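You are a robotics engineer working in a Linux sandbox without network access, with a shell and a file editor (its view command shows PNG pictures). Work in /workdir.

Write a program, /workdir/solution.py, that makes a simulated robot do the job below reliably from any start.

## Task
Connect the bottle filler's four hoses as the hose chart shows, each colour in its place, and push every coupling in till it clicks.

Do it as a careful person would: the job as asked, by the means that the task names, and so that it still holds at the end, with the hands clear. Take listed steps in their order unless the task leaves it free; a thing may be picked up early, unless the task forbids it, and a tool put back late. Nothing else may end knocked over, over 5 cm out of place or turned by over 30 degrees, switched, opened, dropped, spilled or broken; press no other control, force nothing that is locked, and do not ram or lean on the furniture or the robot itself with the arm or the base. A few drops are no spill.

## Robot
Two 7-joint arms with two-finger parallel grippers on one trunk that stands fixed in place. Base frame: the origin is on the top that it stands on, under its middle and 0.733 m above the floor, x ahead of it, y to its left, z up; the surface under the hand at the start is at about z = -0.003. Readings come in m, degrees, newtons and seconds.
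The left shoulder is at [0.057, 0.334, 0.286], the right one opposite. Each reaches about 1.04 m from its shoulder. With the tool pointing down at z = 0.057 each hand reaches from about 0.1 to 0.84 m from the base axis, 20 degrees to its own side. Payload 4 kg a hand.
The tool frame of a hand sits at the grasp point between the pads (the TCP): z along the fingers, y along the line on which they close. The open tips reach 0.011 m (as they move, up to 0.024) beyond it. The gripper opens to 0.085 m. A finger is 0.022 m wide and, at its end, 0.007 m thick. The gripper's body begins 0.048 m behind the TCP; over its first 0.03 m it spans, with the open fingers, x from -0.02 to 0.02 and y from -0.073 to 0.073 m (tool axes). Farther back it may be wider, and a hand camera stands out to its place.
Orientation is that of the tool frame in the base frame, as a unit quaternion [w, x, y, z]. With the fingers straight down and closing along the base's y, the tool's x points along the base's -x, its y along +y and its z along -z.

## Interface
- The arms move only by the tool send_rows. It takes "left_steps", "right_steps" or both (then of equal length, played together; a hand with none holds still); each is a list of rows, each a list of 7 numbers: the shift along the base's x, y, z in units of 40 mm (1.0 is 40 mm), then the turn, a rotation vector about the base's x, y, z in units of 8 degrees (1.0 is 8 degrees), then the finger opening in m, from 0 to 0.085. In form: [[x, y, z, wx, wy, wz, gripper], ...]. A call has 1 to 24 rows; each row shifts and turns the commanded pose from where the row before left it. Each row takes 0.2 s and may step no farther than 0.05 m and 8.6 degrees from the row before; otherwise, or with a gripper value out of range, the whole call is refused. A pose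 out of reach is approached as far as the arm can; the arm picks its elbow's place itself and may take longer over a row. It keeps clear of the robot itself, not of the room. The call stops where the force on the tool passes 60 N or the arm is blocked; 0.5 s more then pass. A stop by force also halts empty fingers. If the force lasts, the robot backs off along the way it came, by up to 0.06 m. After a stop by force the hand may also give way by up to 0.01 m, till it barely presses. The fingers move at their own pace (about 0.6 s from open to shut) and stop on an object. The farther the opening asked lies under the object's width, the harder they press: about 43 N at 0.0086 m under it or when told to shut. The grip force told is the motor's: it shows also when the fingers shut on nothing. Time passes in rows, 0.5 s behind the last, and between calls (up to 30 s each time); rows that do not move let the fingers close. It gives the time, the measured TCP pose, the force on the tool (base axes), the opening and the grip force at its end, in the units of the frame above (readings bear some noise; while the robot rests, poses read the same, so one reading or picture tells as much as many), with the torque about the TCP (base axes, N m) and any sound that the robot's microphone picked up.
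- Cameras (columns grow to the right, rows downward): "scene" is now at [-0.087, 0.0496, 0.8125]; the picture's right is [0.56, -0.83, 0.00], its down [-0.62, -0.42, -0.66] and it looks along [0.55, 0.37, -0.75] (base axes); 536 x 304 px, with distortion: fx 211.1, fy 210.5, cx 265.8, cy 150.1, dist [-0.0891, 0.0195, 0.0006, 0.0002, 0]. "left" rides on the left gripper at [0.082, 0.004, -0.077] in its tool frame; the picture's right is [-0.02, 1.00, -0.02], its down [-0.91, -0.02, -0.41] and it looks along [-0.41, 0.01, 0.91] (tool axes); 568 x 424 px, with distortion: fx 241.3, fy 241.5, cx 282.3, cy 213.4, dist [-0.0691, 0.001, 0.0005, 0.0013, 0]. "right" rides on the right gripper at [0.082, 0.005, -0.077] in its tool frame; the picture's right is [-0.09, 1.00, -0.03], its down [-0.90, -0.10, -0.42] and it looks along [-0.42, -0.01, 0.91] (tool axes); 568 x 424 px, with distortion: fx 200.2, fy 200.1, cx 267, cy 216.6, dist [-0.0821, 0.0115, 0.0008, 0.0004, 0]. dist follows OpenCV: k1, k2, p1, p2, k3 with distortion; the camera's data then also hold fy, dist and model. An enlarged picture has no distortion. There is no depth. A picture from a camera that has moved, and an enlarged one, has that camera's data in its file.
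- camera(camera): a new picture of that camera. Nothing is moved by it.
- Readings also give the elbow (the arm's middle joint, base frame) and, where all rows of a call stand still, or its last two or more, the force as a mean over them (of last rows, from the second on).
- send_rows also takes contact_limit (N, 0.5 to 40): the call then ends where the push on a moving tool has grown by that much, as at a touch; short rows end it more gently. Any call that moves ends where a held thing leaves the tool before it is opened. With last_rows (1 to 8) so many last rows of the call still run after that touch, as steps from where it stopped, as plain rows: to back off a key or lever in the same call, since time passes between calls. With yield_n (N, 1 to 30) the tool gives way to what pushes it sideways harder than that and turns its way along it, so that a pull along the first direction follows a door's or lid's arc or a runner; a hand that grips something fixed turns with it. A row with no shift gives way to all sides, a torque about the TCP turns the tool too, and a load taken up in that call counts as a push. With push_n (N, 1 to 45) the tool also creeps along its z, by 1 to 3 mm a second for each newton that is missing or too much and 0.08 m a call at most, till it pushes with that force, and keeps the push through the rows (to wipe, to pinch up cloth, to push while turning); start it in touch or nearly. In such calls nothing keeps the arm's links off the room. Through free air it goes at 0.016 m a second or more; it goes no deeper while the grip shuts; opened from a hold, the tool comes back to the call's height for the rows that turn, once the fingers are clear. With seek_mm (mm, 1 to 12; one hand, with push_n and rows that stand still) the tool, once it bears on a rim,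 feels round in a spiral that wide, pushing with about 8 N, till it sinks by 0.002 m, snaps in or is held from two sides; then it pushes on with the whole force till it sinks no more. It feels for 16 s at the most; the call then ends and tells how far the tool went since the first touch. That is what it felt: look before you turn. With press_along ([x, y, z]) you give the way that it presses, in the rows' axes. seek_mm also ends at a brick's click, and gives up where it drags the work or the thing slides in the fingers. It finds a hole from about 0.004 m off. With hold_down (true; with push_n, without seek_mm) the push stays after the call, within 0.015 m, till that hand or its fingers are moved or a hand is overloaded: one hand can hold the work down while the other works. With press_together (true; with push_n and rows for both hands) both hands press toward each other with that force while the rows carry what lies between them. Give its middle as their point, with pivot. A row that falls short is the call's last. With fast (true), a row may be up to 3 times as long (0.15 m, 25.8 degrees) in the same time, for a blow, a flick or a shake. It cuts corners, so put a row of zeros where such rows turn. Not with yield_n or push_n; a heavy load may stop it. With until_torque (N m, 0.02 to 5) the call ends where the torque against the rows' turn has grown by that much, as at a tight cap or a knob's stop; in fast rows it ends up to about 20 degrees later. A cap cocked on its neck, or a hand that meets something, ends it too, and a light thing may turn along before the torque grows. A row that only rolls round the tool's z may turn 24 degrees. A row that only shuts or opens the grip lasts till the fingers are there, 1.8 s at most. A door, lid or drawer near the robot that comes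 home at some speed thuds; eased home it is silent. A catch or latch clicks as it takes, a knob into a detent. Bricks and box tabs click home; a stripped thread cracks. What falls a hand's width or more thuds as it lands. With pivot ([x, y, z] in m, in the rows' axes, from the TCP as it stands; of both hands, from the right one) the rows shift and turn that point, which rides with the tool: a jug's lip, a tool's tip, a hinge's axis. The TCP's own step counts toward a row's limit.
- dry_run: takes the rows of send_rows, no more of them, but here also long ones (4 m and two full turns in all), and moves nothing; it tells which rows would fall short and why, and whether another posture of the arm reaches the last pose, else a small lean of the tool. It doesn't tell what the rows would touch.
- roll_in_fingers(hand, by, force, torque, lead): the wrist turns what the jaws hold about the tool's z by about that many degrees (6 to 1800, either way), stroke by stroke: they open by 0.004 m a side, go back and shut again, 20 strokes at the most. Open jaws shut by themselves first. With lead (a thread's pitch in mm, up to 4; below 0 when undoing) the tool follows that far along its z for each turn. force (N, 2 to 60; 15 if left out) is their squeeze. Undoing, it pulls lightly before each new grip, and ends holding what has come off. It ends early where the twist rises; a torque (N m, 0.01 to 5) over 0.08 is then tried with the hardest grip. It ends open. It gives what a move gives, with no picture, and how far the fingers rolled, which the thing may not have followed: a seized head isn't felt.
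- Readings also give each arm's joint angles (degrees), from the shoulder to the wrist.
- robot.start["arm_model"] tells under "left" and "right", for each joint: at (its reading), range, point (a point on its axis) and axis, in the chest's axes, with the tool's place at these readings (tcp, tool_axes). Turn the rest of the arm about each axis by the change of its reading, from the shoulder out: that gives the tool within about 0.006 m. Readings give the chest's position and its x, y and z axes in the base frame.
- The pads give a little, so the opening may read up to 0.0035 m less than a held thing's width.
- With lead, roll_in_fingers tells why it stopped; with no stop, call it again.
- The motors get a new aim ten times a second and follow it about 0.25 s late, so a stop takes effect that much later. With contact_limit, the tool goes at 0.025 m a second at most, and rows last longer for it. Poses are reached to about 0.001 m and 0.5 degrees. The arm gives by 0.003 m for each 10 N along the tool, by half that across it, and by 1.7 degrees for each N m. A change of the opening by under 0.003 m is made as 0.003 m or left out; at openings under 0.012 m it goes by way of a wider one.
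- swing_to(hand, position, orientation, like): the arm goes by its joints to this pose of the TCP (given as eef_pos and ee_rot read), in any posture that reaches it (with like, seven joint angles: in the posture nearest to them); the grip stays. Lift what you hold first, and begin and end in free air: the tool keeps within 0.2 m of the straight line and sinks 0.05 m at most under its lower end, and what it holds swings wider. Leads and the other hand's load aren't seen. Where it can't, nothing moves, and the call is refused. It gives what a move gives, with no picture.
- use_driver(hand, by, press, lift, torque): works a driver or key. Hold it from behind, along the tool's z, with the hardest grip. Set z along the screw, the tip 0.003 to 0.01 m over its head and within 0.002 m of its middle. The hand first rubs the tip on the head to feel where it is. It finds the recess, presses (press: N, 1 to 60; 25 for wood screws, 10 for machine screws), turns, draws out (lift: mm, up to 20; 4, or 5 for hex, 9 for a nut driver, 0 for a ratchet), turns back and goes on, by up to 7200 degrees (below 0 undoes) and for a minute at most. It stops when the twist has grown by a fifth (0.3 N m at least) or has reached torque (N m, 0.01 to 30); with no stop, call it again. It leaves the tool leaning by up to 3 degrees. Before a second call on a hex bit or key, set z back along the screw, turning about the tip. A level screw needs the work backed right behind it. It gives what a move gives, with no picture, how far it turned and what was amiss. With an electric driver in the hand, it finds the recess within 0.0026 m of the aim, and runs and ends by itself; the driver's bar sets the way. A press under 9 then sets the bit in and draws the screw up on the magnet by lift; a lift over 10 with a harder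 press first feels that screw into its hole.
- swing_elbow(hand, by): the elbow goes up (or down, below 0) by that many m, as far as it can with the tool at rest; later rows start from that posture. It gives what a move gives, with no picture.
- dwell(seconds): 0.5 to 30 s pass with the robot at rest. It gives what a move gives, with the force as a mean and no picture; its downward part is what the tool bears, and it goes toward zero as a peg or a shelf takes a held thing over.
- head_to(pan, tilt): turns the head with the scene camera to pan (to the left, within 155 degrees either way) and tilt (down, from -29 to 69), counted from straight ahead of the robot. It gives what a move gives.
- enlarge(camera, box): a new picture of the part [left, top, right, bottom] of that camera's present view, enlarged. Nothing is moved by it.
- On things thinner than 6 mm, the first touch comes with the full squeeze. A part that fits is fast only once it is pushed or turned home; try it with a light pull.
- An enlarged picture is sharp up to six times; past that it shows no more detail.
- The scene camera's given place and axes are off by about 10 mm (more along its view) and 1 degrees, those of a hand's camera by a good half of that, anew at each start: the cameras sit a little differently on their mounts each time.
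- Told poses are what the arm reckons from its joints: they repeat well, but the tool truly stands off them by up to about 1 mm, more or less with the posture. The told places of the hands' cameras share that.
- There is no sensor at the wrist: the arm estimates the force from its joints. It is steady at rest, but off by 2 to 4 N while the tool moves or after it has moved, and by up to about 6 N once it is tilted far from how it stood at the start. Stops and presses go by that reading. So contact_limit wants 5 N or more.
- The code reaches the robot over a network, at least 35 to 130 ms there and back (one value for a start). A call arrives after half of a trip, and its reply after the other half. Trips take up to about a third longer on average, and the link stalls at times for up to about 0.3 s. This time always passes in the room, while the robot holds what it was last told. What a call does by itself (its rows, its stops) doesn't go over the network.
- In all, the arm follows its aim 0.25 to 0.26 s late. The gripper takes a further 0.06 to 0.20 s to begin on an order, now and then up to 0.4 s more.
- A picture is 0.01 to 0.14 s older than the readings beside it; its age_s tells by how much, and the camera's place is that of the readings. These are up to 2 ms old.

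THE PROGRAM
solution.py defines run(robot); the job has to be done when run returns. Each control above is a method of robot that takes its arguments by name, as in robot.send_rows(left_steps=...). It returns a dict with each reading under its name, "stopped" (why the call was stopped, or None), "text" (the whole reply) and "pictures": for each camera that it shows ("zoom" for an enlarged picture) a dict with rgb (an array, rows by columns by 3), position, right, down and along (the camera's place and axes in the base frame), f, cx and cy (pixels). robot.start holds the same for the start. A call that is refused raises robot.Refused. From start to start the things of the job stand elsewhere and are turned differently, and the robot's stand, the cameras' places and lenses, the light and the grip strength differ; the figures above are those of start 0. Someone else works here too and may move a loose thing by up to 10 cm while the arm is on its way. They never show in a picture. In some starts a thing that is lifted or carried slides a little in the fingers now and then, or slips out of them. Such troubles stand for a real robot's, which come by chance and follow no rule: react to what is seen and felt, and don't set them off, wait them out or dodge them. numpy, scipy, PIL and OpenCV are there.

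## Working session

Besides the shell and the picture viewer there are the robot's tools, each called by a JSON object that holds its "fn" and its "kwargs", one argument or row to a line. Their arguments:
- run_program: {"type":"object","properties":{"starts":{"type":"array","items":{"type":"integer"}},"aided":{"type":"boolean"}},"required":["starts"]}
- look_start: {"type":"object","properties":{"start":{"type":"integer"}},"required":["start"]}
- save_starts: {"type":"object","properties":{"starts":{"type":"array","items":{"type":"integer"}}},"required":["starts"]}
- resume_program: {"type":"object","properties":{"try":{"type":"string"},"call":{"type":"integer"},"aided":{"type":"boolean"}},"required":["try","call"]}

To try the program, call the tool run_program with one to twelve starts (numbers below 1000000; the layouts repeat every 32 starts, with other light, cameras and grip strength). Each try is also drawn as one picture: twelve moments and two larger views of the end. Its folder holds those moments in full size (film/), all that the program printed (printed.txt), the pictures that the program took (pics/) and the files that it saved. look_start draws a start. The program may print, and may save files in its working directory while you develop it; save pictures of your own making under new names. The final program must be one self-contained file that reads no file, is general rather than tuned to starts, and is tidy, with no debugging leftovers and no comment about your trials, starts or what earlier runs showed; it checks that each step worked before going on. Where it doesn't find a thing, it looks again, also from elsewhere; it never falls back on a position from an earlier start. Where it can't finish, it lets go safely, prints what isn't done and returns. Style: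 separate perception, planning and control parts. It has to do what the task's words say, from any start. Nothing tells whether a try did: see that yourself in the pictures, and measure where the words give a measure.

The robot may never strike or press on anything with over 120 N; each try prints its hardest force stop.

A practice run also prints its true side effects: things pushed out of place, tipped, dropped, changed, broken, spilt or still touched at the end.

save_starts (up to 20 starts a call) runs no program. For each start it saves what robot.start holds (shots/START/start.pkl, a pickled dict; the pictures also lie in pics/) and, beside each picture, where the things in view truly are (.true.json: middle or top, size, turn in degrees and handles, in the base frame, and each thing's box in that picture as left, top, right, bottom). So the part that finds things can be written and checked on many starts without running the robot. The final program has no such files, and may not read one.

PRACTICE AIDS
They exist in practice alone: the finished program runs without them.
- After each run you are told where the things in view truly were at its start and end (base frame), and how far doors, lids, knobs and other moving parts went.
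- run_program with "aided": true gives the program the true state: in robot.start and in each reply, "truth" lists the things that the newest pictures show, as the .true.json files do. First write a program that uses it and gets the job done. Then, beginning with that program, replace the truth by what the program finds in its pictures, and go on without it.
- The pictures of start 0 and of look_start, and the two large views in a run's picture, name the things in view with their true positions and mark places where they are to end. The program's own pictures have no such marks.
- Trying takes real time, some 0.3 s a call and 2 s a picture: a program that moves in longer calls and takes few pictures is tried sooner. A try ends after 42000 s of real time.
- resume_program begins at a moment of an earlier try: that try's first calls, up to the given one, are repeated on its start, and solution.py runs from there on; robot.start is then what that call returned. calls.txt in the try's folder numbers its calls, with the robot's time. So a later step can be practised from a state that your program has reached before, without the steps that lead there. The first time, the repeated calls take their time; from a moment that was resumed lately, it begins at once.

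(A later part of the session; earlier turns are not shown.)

```bash
cd /workdir && ls -la . src dev && cat build.sh && wc -l src/*.py
```

```text
.:
total 96
drwxr-xr-x 10 agent agent  4096 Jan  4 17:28 .
drwxr-xr-x 22 root  root   4096 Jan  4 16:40 ..
drwxr-xr-x  2 agent agent  4096 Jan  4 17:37 __pycache__
-rwxr-xr-x  1 agent agent   185 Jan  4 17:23 build.sh
drwxr-xr-x  2 agent agent  4096 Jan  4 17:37 dev
drwxr-xr-x  2 agent agent  4096 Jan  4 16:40 pics
drwxr-xr-x 36 agent agent  4096 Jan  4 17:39 runs
-rw-r--r--  1 agent agent   826 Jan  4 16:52 sheet.py
drwxr-xr-x 42 agent agent  4096 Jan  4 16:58 shots
-rw-r--r--  1 agent agent 43731 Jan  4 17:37 solution.py
drwxr-xr-x  2 agent agent  4096 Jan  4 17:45 src
drwxr-xr-x  3 agent agent  4096 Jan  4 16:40 start0
drwxr-xr-x  2 agent agent  4096 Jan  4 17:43 tmp

dev:
total 104
drwxr-xr-x  2 agent agent  4096 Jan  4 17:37 .
drwxr-xr-x 10 agent agent  4096 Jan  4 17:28 ..
-rw-r--r--  1 agent agent  1467 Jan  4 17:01 base0.py
-rw-r--r--  1 agent agent   970 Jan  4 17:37 collect.py
-rw-r--r--  1 agent agent  1683 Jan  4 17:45 ds.py
-rw-r--r--  1 agent agent   915 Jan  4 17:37 hooks.py
-rw-r--r--  1 agent agent   483 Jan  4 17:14 jac0.py
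-rw-r--r--  1 agent agent  1022 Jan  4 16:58 kin0.py
-rw-r--r--  1 agent agent   513 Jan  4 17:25 layouts.py
-rw-r--r--  1 agent agent 65389 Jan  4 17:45 lib.py
-rw-r--r--  1 agent agent  2705 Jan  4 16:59 tri0.py

src:
total 84
drwxr-xr-x  2 agent agent  4096 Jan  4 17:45 .
drwxr-xr-x 10 agent agent  4096 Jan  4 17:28 ..
-rw-r--r--  1 agent agent  3783 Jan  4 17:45 a_geometry.py
-rw-r--r--  1 agent agent  3150 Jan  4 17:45 b_view.py
-rw-r--r--  1 agent agent  6776 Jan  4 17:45 c_1sockets.py
-rw-r--r--  1 agent agent  3751 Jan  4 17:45 c_2chart.py
-rw-r--r--  1 agent agent 10954 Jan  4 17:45 c_3hoses.py
-rw-r--r--  1 agent agent  3945 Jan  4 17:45 d_kinematics.py
-rw-r--r--  1 agent agent  5166 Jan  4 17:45 e_1space.py
-rw-r--r--  1 agent agent 18409 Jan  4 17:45 e_2moves.py
-rw-r--r--  1 agent agent  5536 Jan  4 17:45 g_control.py
-rw-r--r--  1 agent agent  3919 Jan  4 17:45 h_1setup.py
#!/bin/bash
# usage: build.sh [extra dev files]
cd /workdir
cat src/[a-z]_*.py "$@" > solution.py
python3 -m py_compile solution.py && wc -l solution.py
cat src/[a-z]_*.py > dev/lib.py
  114 src/a_geometry.py
   73 src/b_view.py
  142 src/c_1sockets.py
   83 src/c_2chart.py
  218 src/c_3hoses.py
   76 src/d_kinematics.py
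  102 src/e_1space.py
  339 src/e_2moves.py
  123 src/g_control.py
   83 src/h_1setup.py
 1353 total
```

```bash
cd /workdir && cat src/a_geometry.py src/b_view.py src/c_1sockets.py
```

```text
"""Connects the bottle filler's four hoses as the hose chart shows.

The file has five parts: geometry, perception (pictures to places), planning (places to
poses), control (poses to robot calls) and the job itself, which ties them together.
"""
import itertools
from collections import Counter
from dataclasses import dataclass, replace
from functools import lru_cache

import cv2
import numpy as np
from scipy import ndimage
from scipy.cluster.hierarchy import fclusterdata
from scipy.optimize import least_squares
from scipy.spatial import cKDTree
from scipy.spatial.transform import Rotation

# ======================================================================================
# Geometry
# ======================================================================================

UP = np.array([0.0, 0.0, 1.0])


def unit(vector):
    vector = np.asarray(vector, float)
    return vector / np.maximum(np.linalg.norm(vector, axis=-1, keepdims=True), 1e-12)


def length(vector):
    return np.linalg.norm(vector, axis=-1)


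def wrap(degrees):
    return (degrees + 180.0) % 360.0 - 180.0


def turn(axis, degrees):
    return Rotation.from_rotvec(unit(axis) * np.radians(degrees)).as_matrix()


def turn_between(first, second):
    """The rotation vector, in degrees, that takes one set of axes to another."""
    return Rotation.from_matrix(second @ first.T).as_rotvec(degrees=True)


def heading_of(way):
    return float(np.degrees(np.arctan2(way[1], way[0])))


def pitch_of(way):
    return float(np.degrees(np.arcsin(np.clip(way[2], -1, 1))))


def direction(heading, pitch=0.0):
    heading, pitch = np.radians([heading, pitch])
    return np.array([np.cos(heading) * np.cos(pitch), np.sin(heading) * np.cos(pitch), np.sin(pitch)])


def tool_axes(ahead, tilt, roll=0.0):
    """Axes of a tool whose fingers straddle the direction `ahead`, with its camera behind.

    At no tilt the fingers point down across that direction; tilt swings them forward
    along it, and roll turns the whole hand about it.
    """
    above = turn(ahead, roll) @ unit(UP - ahead * ahead[2])
    sin, cos = np.sin(np.radians(tilt)), np.cos(np.radians(tilt))
    x, z = -ahead * cos - above * sin, ahead * sin - above * cos
    return np.column_stack([x, np.cross(z, x), z])


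def lattice(low, high, count=2):
    """Points spread evenly through a box; with a count of two, its corners."""
    return np.array(list(itertools.product(*np.linspace(low, high, count).T)))


def fit(residuals, guess, step, scale, loss="soft_l1"):
    """Robust least squares with slopes taken over a fixed step; gives values and residuals."""
    def slopes(values):
        return np.column_stack([(residuals(values + nudge) - residuals(values - nudge)) / (2 * step)
                                for nudge in np.eye(len(values)) * step])

    result = least_squares(residuals, guess, slopes, loss=loss, f_scale=scale, max_nfev=40,
                           ftol=1e-5, xtol=1e-5)
    return result.x, result.fun


@dataclass
class Pose:
    """A frame: its origin and its axes (as columns) in the parent frame."""
    at: np.ndarray
    axes: np.ndarray

    def outward(self, points):
        return np.asarray(points) @ self.axes.T + self.at

    def inward(self, points):
        return (np.asarray(points) - self.at) @ self.axes

    def carry(self, child):
        return Pose(self.outward(child.at), self.axes @ child.axes)

    def inverse(self):
        return Pose(-self.at @ self.axes, self.axes.T)

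    def shifted(self, by):
        return Pose(self.at + by, self.axes)

    def toward(self, other, share):
        spin = Rotation.from_rotvec(turn_between(self.axes, other.axes) * share, degrees=True)
        return Pose(self.at + (other.at - self.at) * share, spin.as_matrix() @ self.axes)


# ======================================================================================
# Perception: pictures
# ======================================================================================

def camera_pose(picture):
    axes = np.column_stack([picture["right"], picture["down"], picture["along"]])
    return Pose(np.array(picture["position"], float), Rotation.from_matrix(axes).as_matrix())


def mount_error(values):
    """A camera's true frame within its told one, from a shift and a rotation vector."""
    return Pose(np.array(values[:3], float), Rotation.from_rotvec(values[3:6]).as_matrix())


def sample_pixels(image, pixels):
    """A one-channel image's values at sub-pixel places."""
    return ndimage.map_coordinates(image, [pixels[..., 1], pixels[..., 0]], output=np.float32,
                                   order=1, mode="nearest")


@dataclass
class View:
    """A picture with its pinhole camera; `clear` marks the pixels that show the room."""
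    rgb: np.ndarray
    clear: np.ndarray
    camera: Pose
    focal: float
    centre: np.ndarray

    @classmethod
    def stitched(cls, tiles, low, high, focal):
        """Joins enlarged pictures from one standpoint; low and high bound the sight slopes."""
        size = tuple(int(extent) for extent in np.ceil((high - low) * focal))
        rgb, clear = np.zeros((*size[::-1], 3), np.uint8), np.zeros(size[::-1], np.uint8)
        for tile in tiles:
            zoom = focal / tile["f"]
            shift = -low * focal - zoom * np.array([tile["cx"], tile["cy"]])
            warp = np.column_stack([np.eye(2) * zoom, shift])
            colours = np.asarray(tile["rgb"], np.uint8)
            inside = cv2.warpAffine(np.full(colours.shape[:2], 255, np.uint8), warp, size) == 255
            rgb[inside], clear[inside] = cv2.warpAffine(colours, warp, size)[inside], 1
        return cls(rgb, clear, camera_pose(tiles[0]), focal, -low * focal)

    def corrected(self, error):
        return replace(self, camera=self.camera.carry(error))

    def project(self, points):
        local = self.camera.inward(points)
        return self.centre + self.focal * local[..., :2] / np.maximum(local[..., 2:], 1e-3)

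    def depth(self, points):
        return (points - self.camera.at) @ self.camera.axes[:, 2]

    def rays(self, pixels):
        flat = (np.asarray(pixels, float) - self.centre) / self.focal
        return unit(np.concatenate([flat, np.ones_like(flat[..., :1])], -1) @ self.camera.axes.T)

    def sample(self, image, points):
        return sample_pixels(image, self.project(points))

    def shows(self, points):
        pixels = np.rint(self.project(points)).astype(int)
        within = np.clip(pixels, 0, np.array(self.clear.shape[::-1]) - 1)
        return (pixels == within).all(-1) & (self.clear[within[..., 1], within[..., 0]] > 0)

    def silhouette(self, solids):
        """The pixels covered by convex solids, each given by its corners."""
        covered = np.zeros_like(self.clear)
        for corners in solids:
            cv2.fillConvexPoly(covered, cv2.convexHull(self.project(corners).astype(np.int32)), 1)
        return covered > 0


# ======================================================================================
# Perception: the row of sockets
# ======================================================================================

SOCKET_NAMES = ("tank OUT", "pump IN", "pump OUT", "splitter IN", "splitter A", "splitter B",
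                "spout B", "spout A")
SOCKET_SPACING = np.array([0.0, 0.104, 0.166, 0.241, 0.295, 0.349, 0.428, 0.501])
SOCKET_HEIGHT = 0.054
HOLE_RADIUS, RING_RADIUS = 0.005, 0.012
# Each housing's sockets, half width and height.
HOUSINGS = (([0], 0.058, 0.175), ([1, 2], 0.062, 0.112), ([3, 4, 5], 0.086, 0.112),
            ([6, 7], 0.068, 0.112))
PUMP, SPLITTER = 1, 2


@dataclass
class Row:
    """The filler's eight sockets, from the tank to the last spout."""
    sockets: np.ndarray

    def __post_init__(self):
        middle = self.sockets.mean(0)
        along = np.linalg.svd((self.sockets - middle) * [1, 1, 0])[2][0]
        self.along = along * np.sign(along @ (self.sockets[-1] - self.sockets[0]))
        self.inward = np.cross(UP, self.along)
        places = (self.sockets - middle) @ self.along
        # The spans within the pump, the splitter and the spouts tell the size of all parts.
        spans = np.array([0, -1, 1, -1, 0, 1, -1, 1])
        self.scale = float(np.clip(spans @ places / (spans @ SOCKET_SPACING), 0.85, 1.15))
        self.height = SOCKET_HEIGHT * self.scale
        origin = middle + self.along * places[0] - self.height * UP
        # On the bench under the tank's socket: x along the row, y into the sockets.
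        self.frame = Pose(origin, np.column_stack([self.along, self.inward, UP]))

    def housings(self):
        """Boxes (low corner, high corner) round the tank, pump, splitter and spouts, in the row's frame."""
        places = self.frame.inward(self.sockets)
        boxes = []
        for numbers, half_width, top in HOUSINGS:
            middle = places[numbers].mean(0) * [1, 1, 0]
            boxes.append(middle + self.scale * np.array([[-half_width, 0, 0], [half_width, 0.11, top]]))
        return np.array(boxes)


def grey_of(view, blur):
    return cv2.GaussianBlur(view.rgb.astype(np.float32).mean(2), (0, 0), blur)


def face_circle(along, radius, count):
    angles = np.linspace(0, 2 * np.pi, count, endpoint=False)[:, None]
    return radius * (np.cos(angles) * along + np.sin(angles) * UP)


def ring_response(view, centres, along):
    """How much each place looks like a dark hole in an evenly light ring."""
    grey = grey_of(view, 0.7)
    hole = np.array([view.sample(grey, centres + offset)
                     for offset in face_circle(along, 0.5 * HOLE_RADIUS, 4)])
    ring = np.array([view.sample(grey, centres + offset)
                     for offset in face_circle(along, 0.48 * (HOLE_RADIUS + RING_RADIUS), 10)])
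    contrast = ring.mean(0) - hole.mean(0) - 2 * ring.std(0) - hole.std(0)
    return np.where(view.shows(centres), contrast / (ring.mean(0) + 5), -1.0)


def find_row(view):
    """The rough places of the sockets, from one standpoint; None if they are not all there."""
    x, y = np.meshgrid(np.arange(0.1, 1.1, 0.0015), np.arange(0.1, 0.7, 0.0018))
    grid = np.stack([x, y + view.camera.at[1], np.full_like(x, SOCKET_HEIGHT - 0.004)], -1)
    response = ring_response(view, grid, direction(0))
    is_peak = (response == ndimage.maximum_filter(response, 9)) & (response > 0.02)
    order = np.argsort(-response[is_peak])[:60]
    peaks = grid[is_peak][order]
    weights = np.minimum(response[is_peak][order] / 0.12, 1.0)

    best_score, best = 5.0, None
    for (i, j), (first, last) in itertools.product(((0, 7), (1, 6)), itertools.permutations(peaks, 2)):
        stride = (last - first) / (SOCKET_SPACING[j] - SOCKET_SPACING[i])
        if not 0.85 < length(stride) < 1.15 or abs(heading_of(stride)) > 25:
            continue
        guess = first + np.outer(SOCKET_SPACING - SOCKET_SPACING[i], stride)
        offsets = peaks - guess[:, None]
        misfit = (offsets @ stride / 0.014) ** 2 + (offsets @ np.cross(UP, stride) / 0.005) ** 2
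        votes = weights * np.exp(-misfit ** 2)
        if votes.max(1).sum() > best_score:
            best_score = votes.max(1).sum()
            best = np.where(votes.max(1)[:, None] > 0.2, peaks[votes.argmax(1)], guess)
    return None if best is None else Row(best)


def spot_socket(view, guess, along, window):
    """The pixel at the middle of the socket that lies within `window` of a guess, or None."""
    if not view.shows(guess + face_circle(along, RING_RADIUS + 0.002, 8)).all():
        return None
    steps = np.arange(-window, window, 0.0007)
    places = guess + steps[:, None, None] * along + steps[None, :, None] * UP
    response = ring_response(view, places, along)
    if response.max() < 0.05:
        return None
    rough = places[np.unravel_index(response.argmax(), response.shape)]
    grey = grey_of(view, 0.8)
    circles = np.array([face_circle(along, radius, 32) for radius in np.arange(0.002, 0.0135, 0.0005)])

    def unevenness(shift):
        values = view.sample(grey, rough + (shift[0] * along + shift[1] * UP) / 1000 + circles)
        return ((values - values.mean(1, keepdims=True)) / values.std()).ravel()

    shift, misfit = fit(unevenness, np.zeros(2), 0.05, 0.3)
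    if np.std(misfit) > 0.5 or length(shift) > 2.5:
        return None
    return view.project(rough + (shift[0] * along + shift[1] * UP) / 1000)


def calibrate(row, sightings):
    """Finds the sockets and the camera's mounting error together.

    A sighting is (view with its told camera, socket number, pixel). Gives the row, the
    error and the typical miss of a sight line in metres.
    """
    numbers = np.array([number for _, number, _ in sightings])
    origins = np.array([view.camera.at for view, _, _ in sightings])
    axes = np.array([view.camera.axes for view, _, _ in sightings])
    seen = np.array([(pixel - view.centre) / view.focal for view, _, pixel in sightings])
    units = np.repeat([0.008, 0.012], 3)

    def unpack(values):
        return Row(row.sockets + values[6:].reshape(-1, 3) * 0.05), mount_error(values[:6] * units)

    def misses(values):
        found, error = unpack(values)
        local = error.inward(np.einsum("ni,nij->nj", found.sockets[numbers] - origins, axes))
        return local[:, :2] - seen * local[:, 2:]

    def residuals(values):
        found, _ = unpack(values)
        out_of_line = found.frame.inward(found.sockets)[:, 1:] - [0, found.height]
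        return np.concatenate([misses(values).ravel() / 0.0004,
                               (out_of_line / [0.003, 0.001]).ravel(), values])

    values, _ = fit(residuals, np.zeros(6 + row.sockets.size), 1e-4, 2.0)
    return *unpack(values), float(np.median(length(misses(values))))
```

```bash
cd /workdir && cat src/c_2chart.py src/c_3hoses.py
```

```text
# ======================================================================================
# Perception: colours and the hose chart
# ======================================================================================

COLOURS = ("red", "blue", "yellow", "green")
# Where each colour lies from a pale ground, as (log red/green, log blue/green).
TINTS = np.array([[1.0, 0.1], [-0.7, 0.7], [0.15, -1.1], [-0.8, -0.35]])


def chroma_of(view):
    logs = np.log(cv2.GaussianBlur(view.rgb.astype(np.float32), (0, 0), 0.8) + 6)
    return logs[..., [0, 2]] - logs[..., [1]]


def chroma_within(views, patch):
    return np.concatenate([chroma_of(view)[view.silhouette([patch]) & (view.clear > 0)] for view in views])


class Palette:
    """The four hose colours as one camera sees them on one ground in this light."""

    def __init__(self, views, ground_patch, grey_patch):
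        samples = chroma_within(views, ground_patch)
        self.ground = np.median(samples, 0)
        self.grey = np.median(chroma_within(views, grey_patch), 0)
        self.tints = self.ground + TINTS
        offsets = samples - self.ground
        for number, way in enumerate(unit(TINTS)):
            alike = offsets[(offsets @ way > 0.45) & (unit(offsets) @ way > 0.92)]
            if len(alike) > 60:
                purest = alike[alike @ way >= np.median(alike @ way)]
                self.tints[number] = self.ground + np.median(purest, 0)

    def masks(self, view):
        chroma = chroma_of(view)

        def share_from(origin):
            ways = self.tints - origin
            return (chroma - origin) @ np.float32(ways.T / length(ways) ** 2)

        shares = share_from(self.ground)
        is_tint = (shares > 0.3) & (shares == shares.max(-1, keepdims=True)) & (share_from(self.grey) > 0.4)
        return {colour: is_tint[..., number] & (view.clear > 0) for number, colour in enumerate(COLOURS)}


def bench_palette(views, row):
    splitter_face = row.housings()[SPLITTER] * [1, 0, 1]
    return Palette(views, row.frame.outward(lattice([-0.08, -0.3, 0], [0.58, -0.025, 0])),
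                   row.frame.outward(lattice(*splitter_face)))


def chart_patch(row):
    """Points of the space behind the filler in which its chart stands."""
    return row.frame.outward(lattice([-0.03, 0.27, 0.11], [0.52, 0.28, 0.36], 4))


def read_chart(view, row):
    """The colour that the chart gives to each socket, in the row's order; None if unclear.

    A line drawn along the chart just under the housings cuts each hose twice, in the
    order of their sockets. Many lines are tried, and those that do so vote.
    """
    patch = chart_patch(row)
    paper = 0.7 * patch + 0.3 * patch.mean(0)
    masks = Palette([view], paper, paper).masks(view)
    labels = sum((number + 1) * mask.astype(np.uint8) for number, mask in enumerate(masks.values()))
    across = np.arange(-0.27, 0.27, 0.001)[:, None]
    votes = Counter()
    for height, slope in itertools.product(np.arange(-0.12, 0.12, 0.002), np.arange(-0.12, 0.13, 0.02)):
        pixels = view.project(patch.mean(0) + across * (row.along + slope * UP) + height * UP)
        line = ndimage.map_coordinates(labels, pixels.T[::-1], order=0, mode="nearest")
        runs = [(label, len(list(run))) for label, run in itertools.groupby(line)]
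        bare = [not label and count >= 9 for label, count in runs]
        cuts = tuple(COLOURS[label - 1] for (label, count), before, behind in zip(runs[1:], bare, bare[2:])
                     if before and behind and 3 <= count <= 18)
        if sorted(cuts) == sorted(COLOURS * 2):
            votes[cuts] += 1
    for reading, count in votes.most_common(1):
        if count >= max(5, 0.7 * sum(votes.values())):
            return reading
    return None


# ======================================================================================
# Perception: hoses and their couplings
# ======================================================================================

BARREL_RADIUS, BARREL_HALF = 0.0085, 0.013
NECK_RADIUS, NECK_END = 0.0055, 0.021
STEM_LENGTH = 0.016
HOSE_RADIUS, HOSE_SPAN = 0.003, 0.355
BENCH_DEPTH = 0.30


@dataclass(eq=False)
class Coupling:
    """A hose end: the middle of its barrel and the way that its stem points."""
    colour: str
    at: np.ndarray
    ahead: np.ndarray

    @property
    def frame(self):
        side = unit(np.cross(UP + [1e-6, 0, 0], self.ahead))
        return Pose(self.at, np.column_stack([self.ahead, side, np.cross(self.ahead, side)]))


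def lathe(profile):
    """Points on circles round the x axis, from (place, radius) pairs."""
    angles = np.linspace(0, 2 * np.pi, 32, endpoint=False)
    return np.array([[place, radius * np.cos(angle), radius * np.sin(angle)]
                     for place, radius in profile for angle in angles])


BARREL = lathe([(side * (BARREL_HALF - bevel), BARREL_RADIUS - 0.001 + bevel)
                for side in (-1, 1) for bevel in (0.0, 0.001)])
NECK = lathe([(-BARREL_HALF, NECK_RADIUS + 0.0012), (-NECK_END - 0.002, NECK_RADIUS + 0.0012)])


class Sight:
    """What one view tells of one colour."""

    def __init__(self, view, masks, colour, row):
        self.view = view
        own = masks[colour]
        doubtful = np.any([mask for other, mask in masks.items() if other != colour], 0) | (view.clear == 0)
        if colour == "blue":
            pump = view.silhouette([row.frame.outward(lattice(*row.housings()[PUMP] + [[-0.003], [0.003]]))])
            own, doubtful = own & ~pump, doubtful | (own & pump)
        own = cv2.morphologyEx(cv2.medianBlur(own.astype(np.uint8), 3), cv2.MORPH_CLOSE, np.ones((3, 3)))
        inside, outside = (cv2.distanceTransform(part, cv2.DIST_L2, 5) for part in (own, 1 - own))
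        self.inset = cv2.GaussianBlur(np.where(own, inside - 0.5, 0.5 - np.minimum(outside, 200)), (0, 0), 0.7)
        self.doubtful = cv2.dilate(doubtful.astype(np.uint8), np.ones((5, 5)))

    def depth_inside(self, points):
        """How far inside the colour's outline the points are seen, in metres."""
        return self.view.sample(self.inset, points) * self.view.depth(points) / self.view.focal

    def judges(self, points):
        return self.view.shows(points) & (self.view.sample(self.doubtful, points) < 0.5)

    def middle_rays(self):
        ridge = (self.inset > 0.8) & (self.inset > cv2.dilate(self.inset, np.ones((3, 3))) - 0.35)
        return self.view.rays(np.argwhere(ridge)[:, ::-1])

    def outline(self, coupling, scale):
        """Points of the barrel, in its own frame, on the part of its outline that can be judged."""
        frame = coupling.frame
        pixels = self.view.project(frame.outward(scale * BARREL)).astype(np.float32)
        hull = cv2.convexHull(pixels, returnPoints=False).ravel()
        hull = np.append(hull, hull[0])
        way = np.concatenate([[0], np.cumsum(length(np.diff(pixels[hull], axis=0)))])
        stops = np.linspace(0, way[-1], 48, endpoint=False)
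        points = np.column_stack([np.interp(stops, way, column) for column in scale * BARREL[hull].T])
        neck = cv2.convexHull(self.view.project(frame.outward(scale * NECK)).astype(np.float32))
        free = [cv2.pointPolygonTest(neck, pixel.tolist(), False) < 0
                for pixel in self.view.project(frame.outward(points))]
        return points[np.array(free) & self.judges(frame.outward(points))]


def fit_coupling(guess, sights, scale, leeway=(0.01, 0.01, 0.01, 20.0, 20.0)):
    """Lays a coupling's outline onto the pictures; gives it and the share of outline that fits.

    Leeway tells how far the guess may be off: along, beside and above it, in pitch and in heading.
    """
    start, units = guess.frame, np.array([0.001, 0.001, 0.001, 3.0, 3.0])
    values, misses = np.zeros(5), np.zeros(0)

    def frame_of(values):
        change = values * units
        return start.carry(Pose(change[:3], Rotation.from_rotvec([0, *change[3:]], degrees=True).as_matrix()))

    def residuals(values):
        frame = frame_of(values)
        return np.concatenate([sight.depth_inside(frame.outward(outline)) / 0.001
                               for sight, outline in zip(sights, outlines)] + [values * units / leeway])

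    found = guess
    for softness in (2.0, 0.7, 0.5):
        outlines = [sight.outline(found, scale) for sight in sights]
        values, misses = fit(residuals, values, 0.15, softness, "cauchy")
        found = Coupling(guess.colour, frame_of(values).at, frame_of(values).axes[:, 0])
    return found, np.sum(np.abs(misses[:-5]) < 1.0) / max(len(misses) - 5, 20)


def trace_hose(sights, row):
    """Points along the middle of a hose, and its radius there, where the views agree."""
    heights = row.frame.at[2] + np.arange(-0.09, 0.15, 0.0012)
    points, radii = [], []
    for sight in sights:
        rays, eye = sight.middle_rays(), sight.view.camera.at
        rays = rays[::max(2, len(rays) // 800), None]
        tries = eye + rays * ((heights - eye[2]) / np.minimum(rays[..., 2], -0.1))[..., None]
        others = [other for other in sights if other is not sight]
        inside = np.array([other.depth_inside(tries) for other in others])
        shown = np.array([other.view.shows(tries) for other in others])
        agrees = shown & (inside > 0.0005)
        denies = np.array([other.judges(tries) for other in others]) & (inside < -0.0015)
        along, into, up = np.moveaxis(row.frame.inward(tries), -1, 0)
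        possible = (along > -0.25) & (along < 0.65) & ((up > -0.002) | (into < 0.03 - BENCH_DEPTH) | (along < -0.1))
        score = np.where(possible, (inside * agrees).sum(0) - denies.sum(0), -1.0)
        best = np.arange(len(tries)), score.argmax(1)
        good = score[best] > 0
        radius = np.minimum(np.where(agrees, inside, 1.0).min(0)[best], sight.depth_inside(tries[best]))
        points.append(tries[best][good])
        radii.append(radius[good])
    points, radii = np.concatenate(points), np.concatenate(radii)
    keep = strands(points, row)
    return points[keep], radii[keep]


def strands(points, row):
    """Marks the points that form long strands, or lie on the bench next to one."""
    tree = cKDTree(points)
    keep = np.zeros(len(points), bool)
    crowded = tree.query_ball_point(points, 0.005, return_length=True) >= 4
    if not crowded.any():
        return keep
    groups = np.zeros(len(points), int)
    groups[crowded] = fclusterdata(points[crowded], 0.012, "distance")
    for group in range(1, groups.max() + 1):
        keep[groups == group] = length(np.ptp(points[groups == group], axis=0)) > 0.065
    beside = cKDTree(points[keep]).query(points)[0] < 0.12
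    return keep | (crowded & beside & (row.frame.inward(points)[:, 2] < 0.025))


def find_couplings(colour, points, radii, sights, row):
    """The couplings of one colour: thick places of its hose that have a barrel's outline."""
    ways = np.array([direction(heading, pitch) for pitch in (0, -25, -50, -75, 25, 50)
                     for heading in range(0, 360, 10)])
    # From the hose over the barrel to past the stem: how far in or out of the colour each place lies.
    places = row.scale * np.array([-0.034, -0.026, -0.018, -0.006, 0.006, 0.02, 0.026])
    widths = row.scale * np.array([0.003, 0.003, 0.005, 0.007, 0.007, -0.003, -0.003])

    def likeliest(at, ways):
        spine = at + ways[:, None] * places[:, None]
        faults = sum((np.clip((widths - sight.depth_inside(spine)) * np.sign(widths), 0, 0.008)
                      * sight.judges(spine)).sum(1) for sight in sights)
        return Coupling(colour, at, ways[np.argmin(faults)])

    def fitted(guess):
        rough, _ = fit_coupling(guess, sights, row.scale)
        return fit_coupling(likeliest(rough.at, np.array([rough.ahead, -rough.ahead])), sights, row.scale)

    found, thick = [], radii > 0.6 * row.scale * BARREL_RADIUS
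    for _ in range(5):
        if not thick.any():
            break
        distance = length(points - points[np.argmax(radii * thick)])
        at = points[thick & (distance < 0.015)].mean(0)
        thick &= distance > 0.025
        coupling, match = fitted(likeliest(at, ways[:36]))
        if match < 0.85:
            coupling, match = max((coupling, match), fitted(likeliest(at, ways[36:])), key=lambda pair: pair[1])
        if match > 0.5 and all(length(coupling.at - other.at) > 0.014 for other, _ in found):
            found.append((settled(coupling, row), match))
    return [coupling for coupling, _ in sorted(found, key=lambda pair: -pair[1])[:2]]


def settled(coupling, row):
    """Limits a coupling's pitch to what its height over the bench allows."""
    _, into, up = row.frame.inward(coupling.at)
    spare = up - row.scale * BARREL_RADIUS
    if into < -BENCH_DEPTH + 0.02 or spare < -0.003:
        return coupling
    most = np.degrees(max(spare - 0.0005, 0) / BARREL_HALF)
    return replace(coupling, ahead=direction(heading_of(coupling.ahead),
                                             np.clip(pitch_of(coupling.ahead), -most, most)))


def seated(row, socket, colour, gap=0.0):
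    """A coupling in line with a socket, its barrel that far from the face."""
    return Coupling(colour, row.sockets[socket] - (row.scale * BARREL_HALF + gap) * row.inward, row.inward)


class Survey:
    """All hoses as they lie now, from views of several standpoints."""

    def __init__(self, views, palette, row):
        masks = [palette.masks(view) for view in views]
        self.views, self.row = views, row
        self.sights, self.points, self.radii, self.couplings = {}, {}, {}, []
        for colour in COLOURS:
            self.sights[colour] = [Sight(view, mask, colour, row) for view, mask in zip(views, masks)]
            points, radii = trace_hose(self.sights[colour], row)
            self.couplings += find_couplings(colour, points, radii, self.sights[colour], row)
            _, few = np.unique(np.rint(points / 0.003), axis=0, return_index=True)
            self.points[colour], self.radii[colour] = points[few], np.maximum(radii[few], HOSE_RADIUS)

    def is_empty(self, socket):
        return any(spot_socket(view, self.row.sockets[socket], self.row.along, 0.003) is not None
                   for view in self.views)

    def seat_gap(self, socket, colour):
        """How far the coupling in a socket stands off its face; None if none is made out there."""
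        fits = [fit_coupling(seated(self.row, socket, colour, gap), self.sights[colour], self.row.scale,
                             (0.01, 0.001, 0.0005, 2.0, 2.0)) for gap in (0.0, 0.009)]
        coupling, match = max(fits, key=lambda pair: pair[1])
        return (seated(self.row, socket, colour).at - coupling.at) @ self.row.inward if match > 0.6 else None
```

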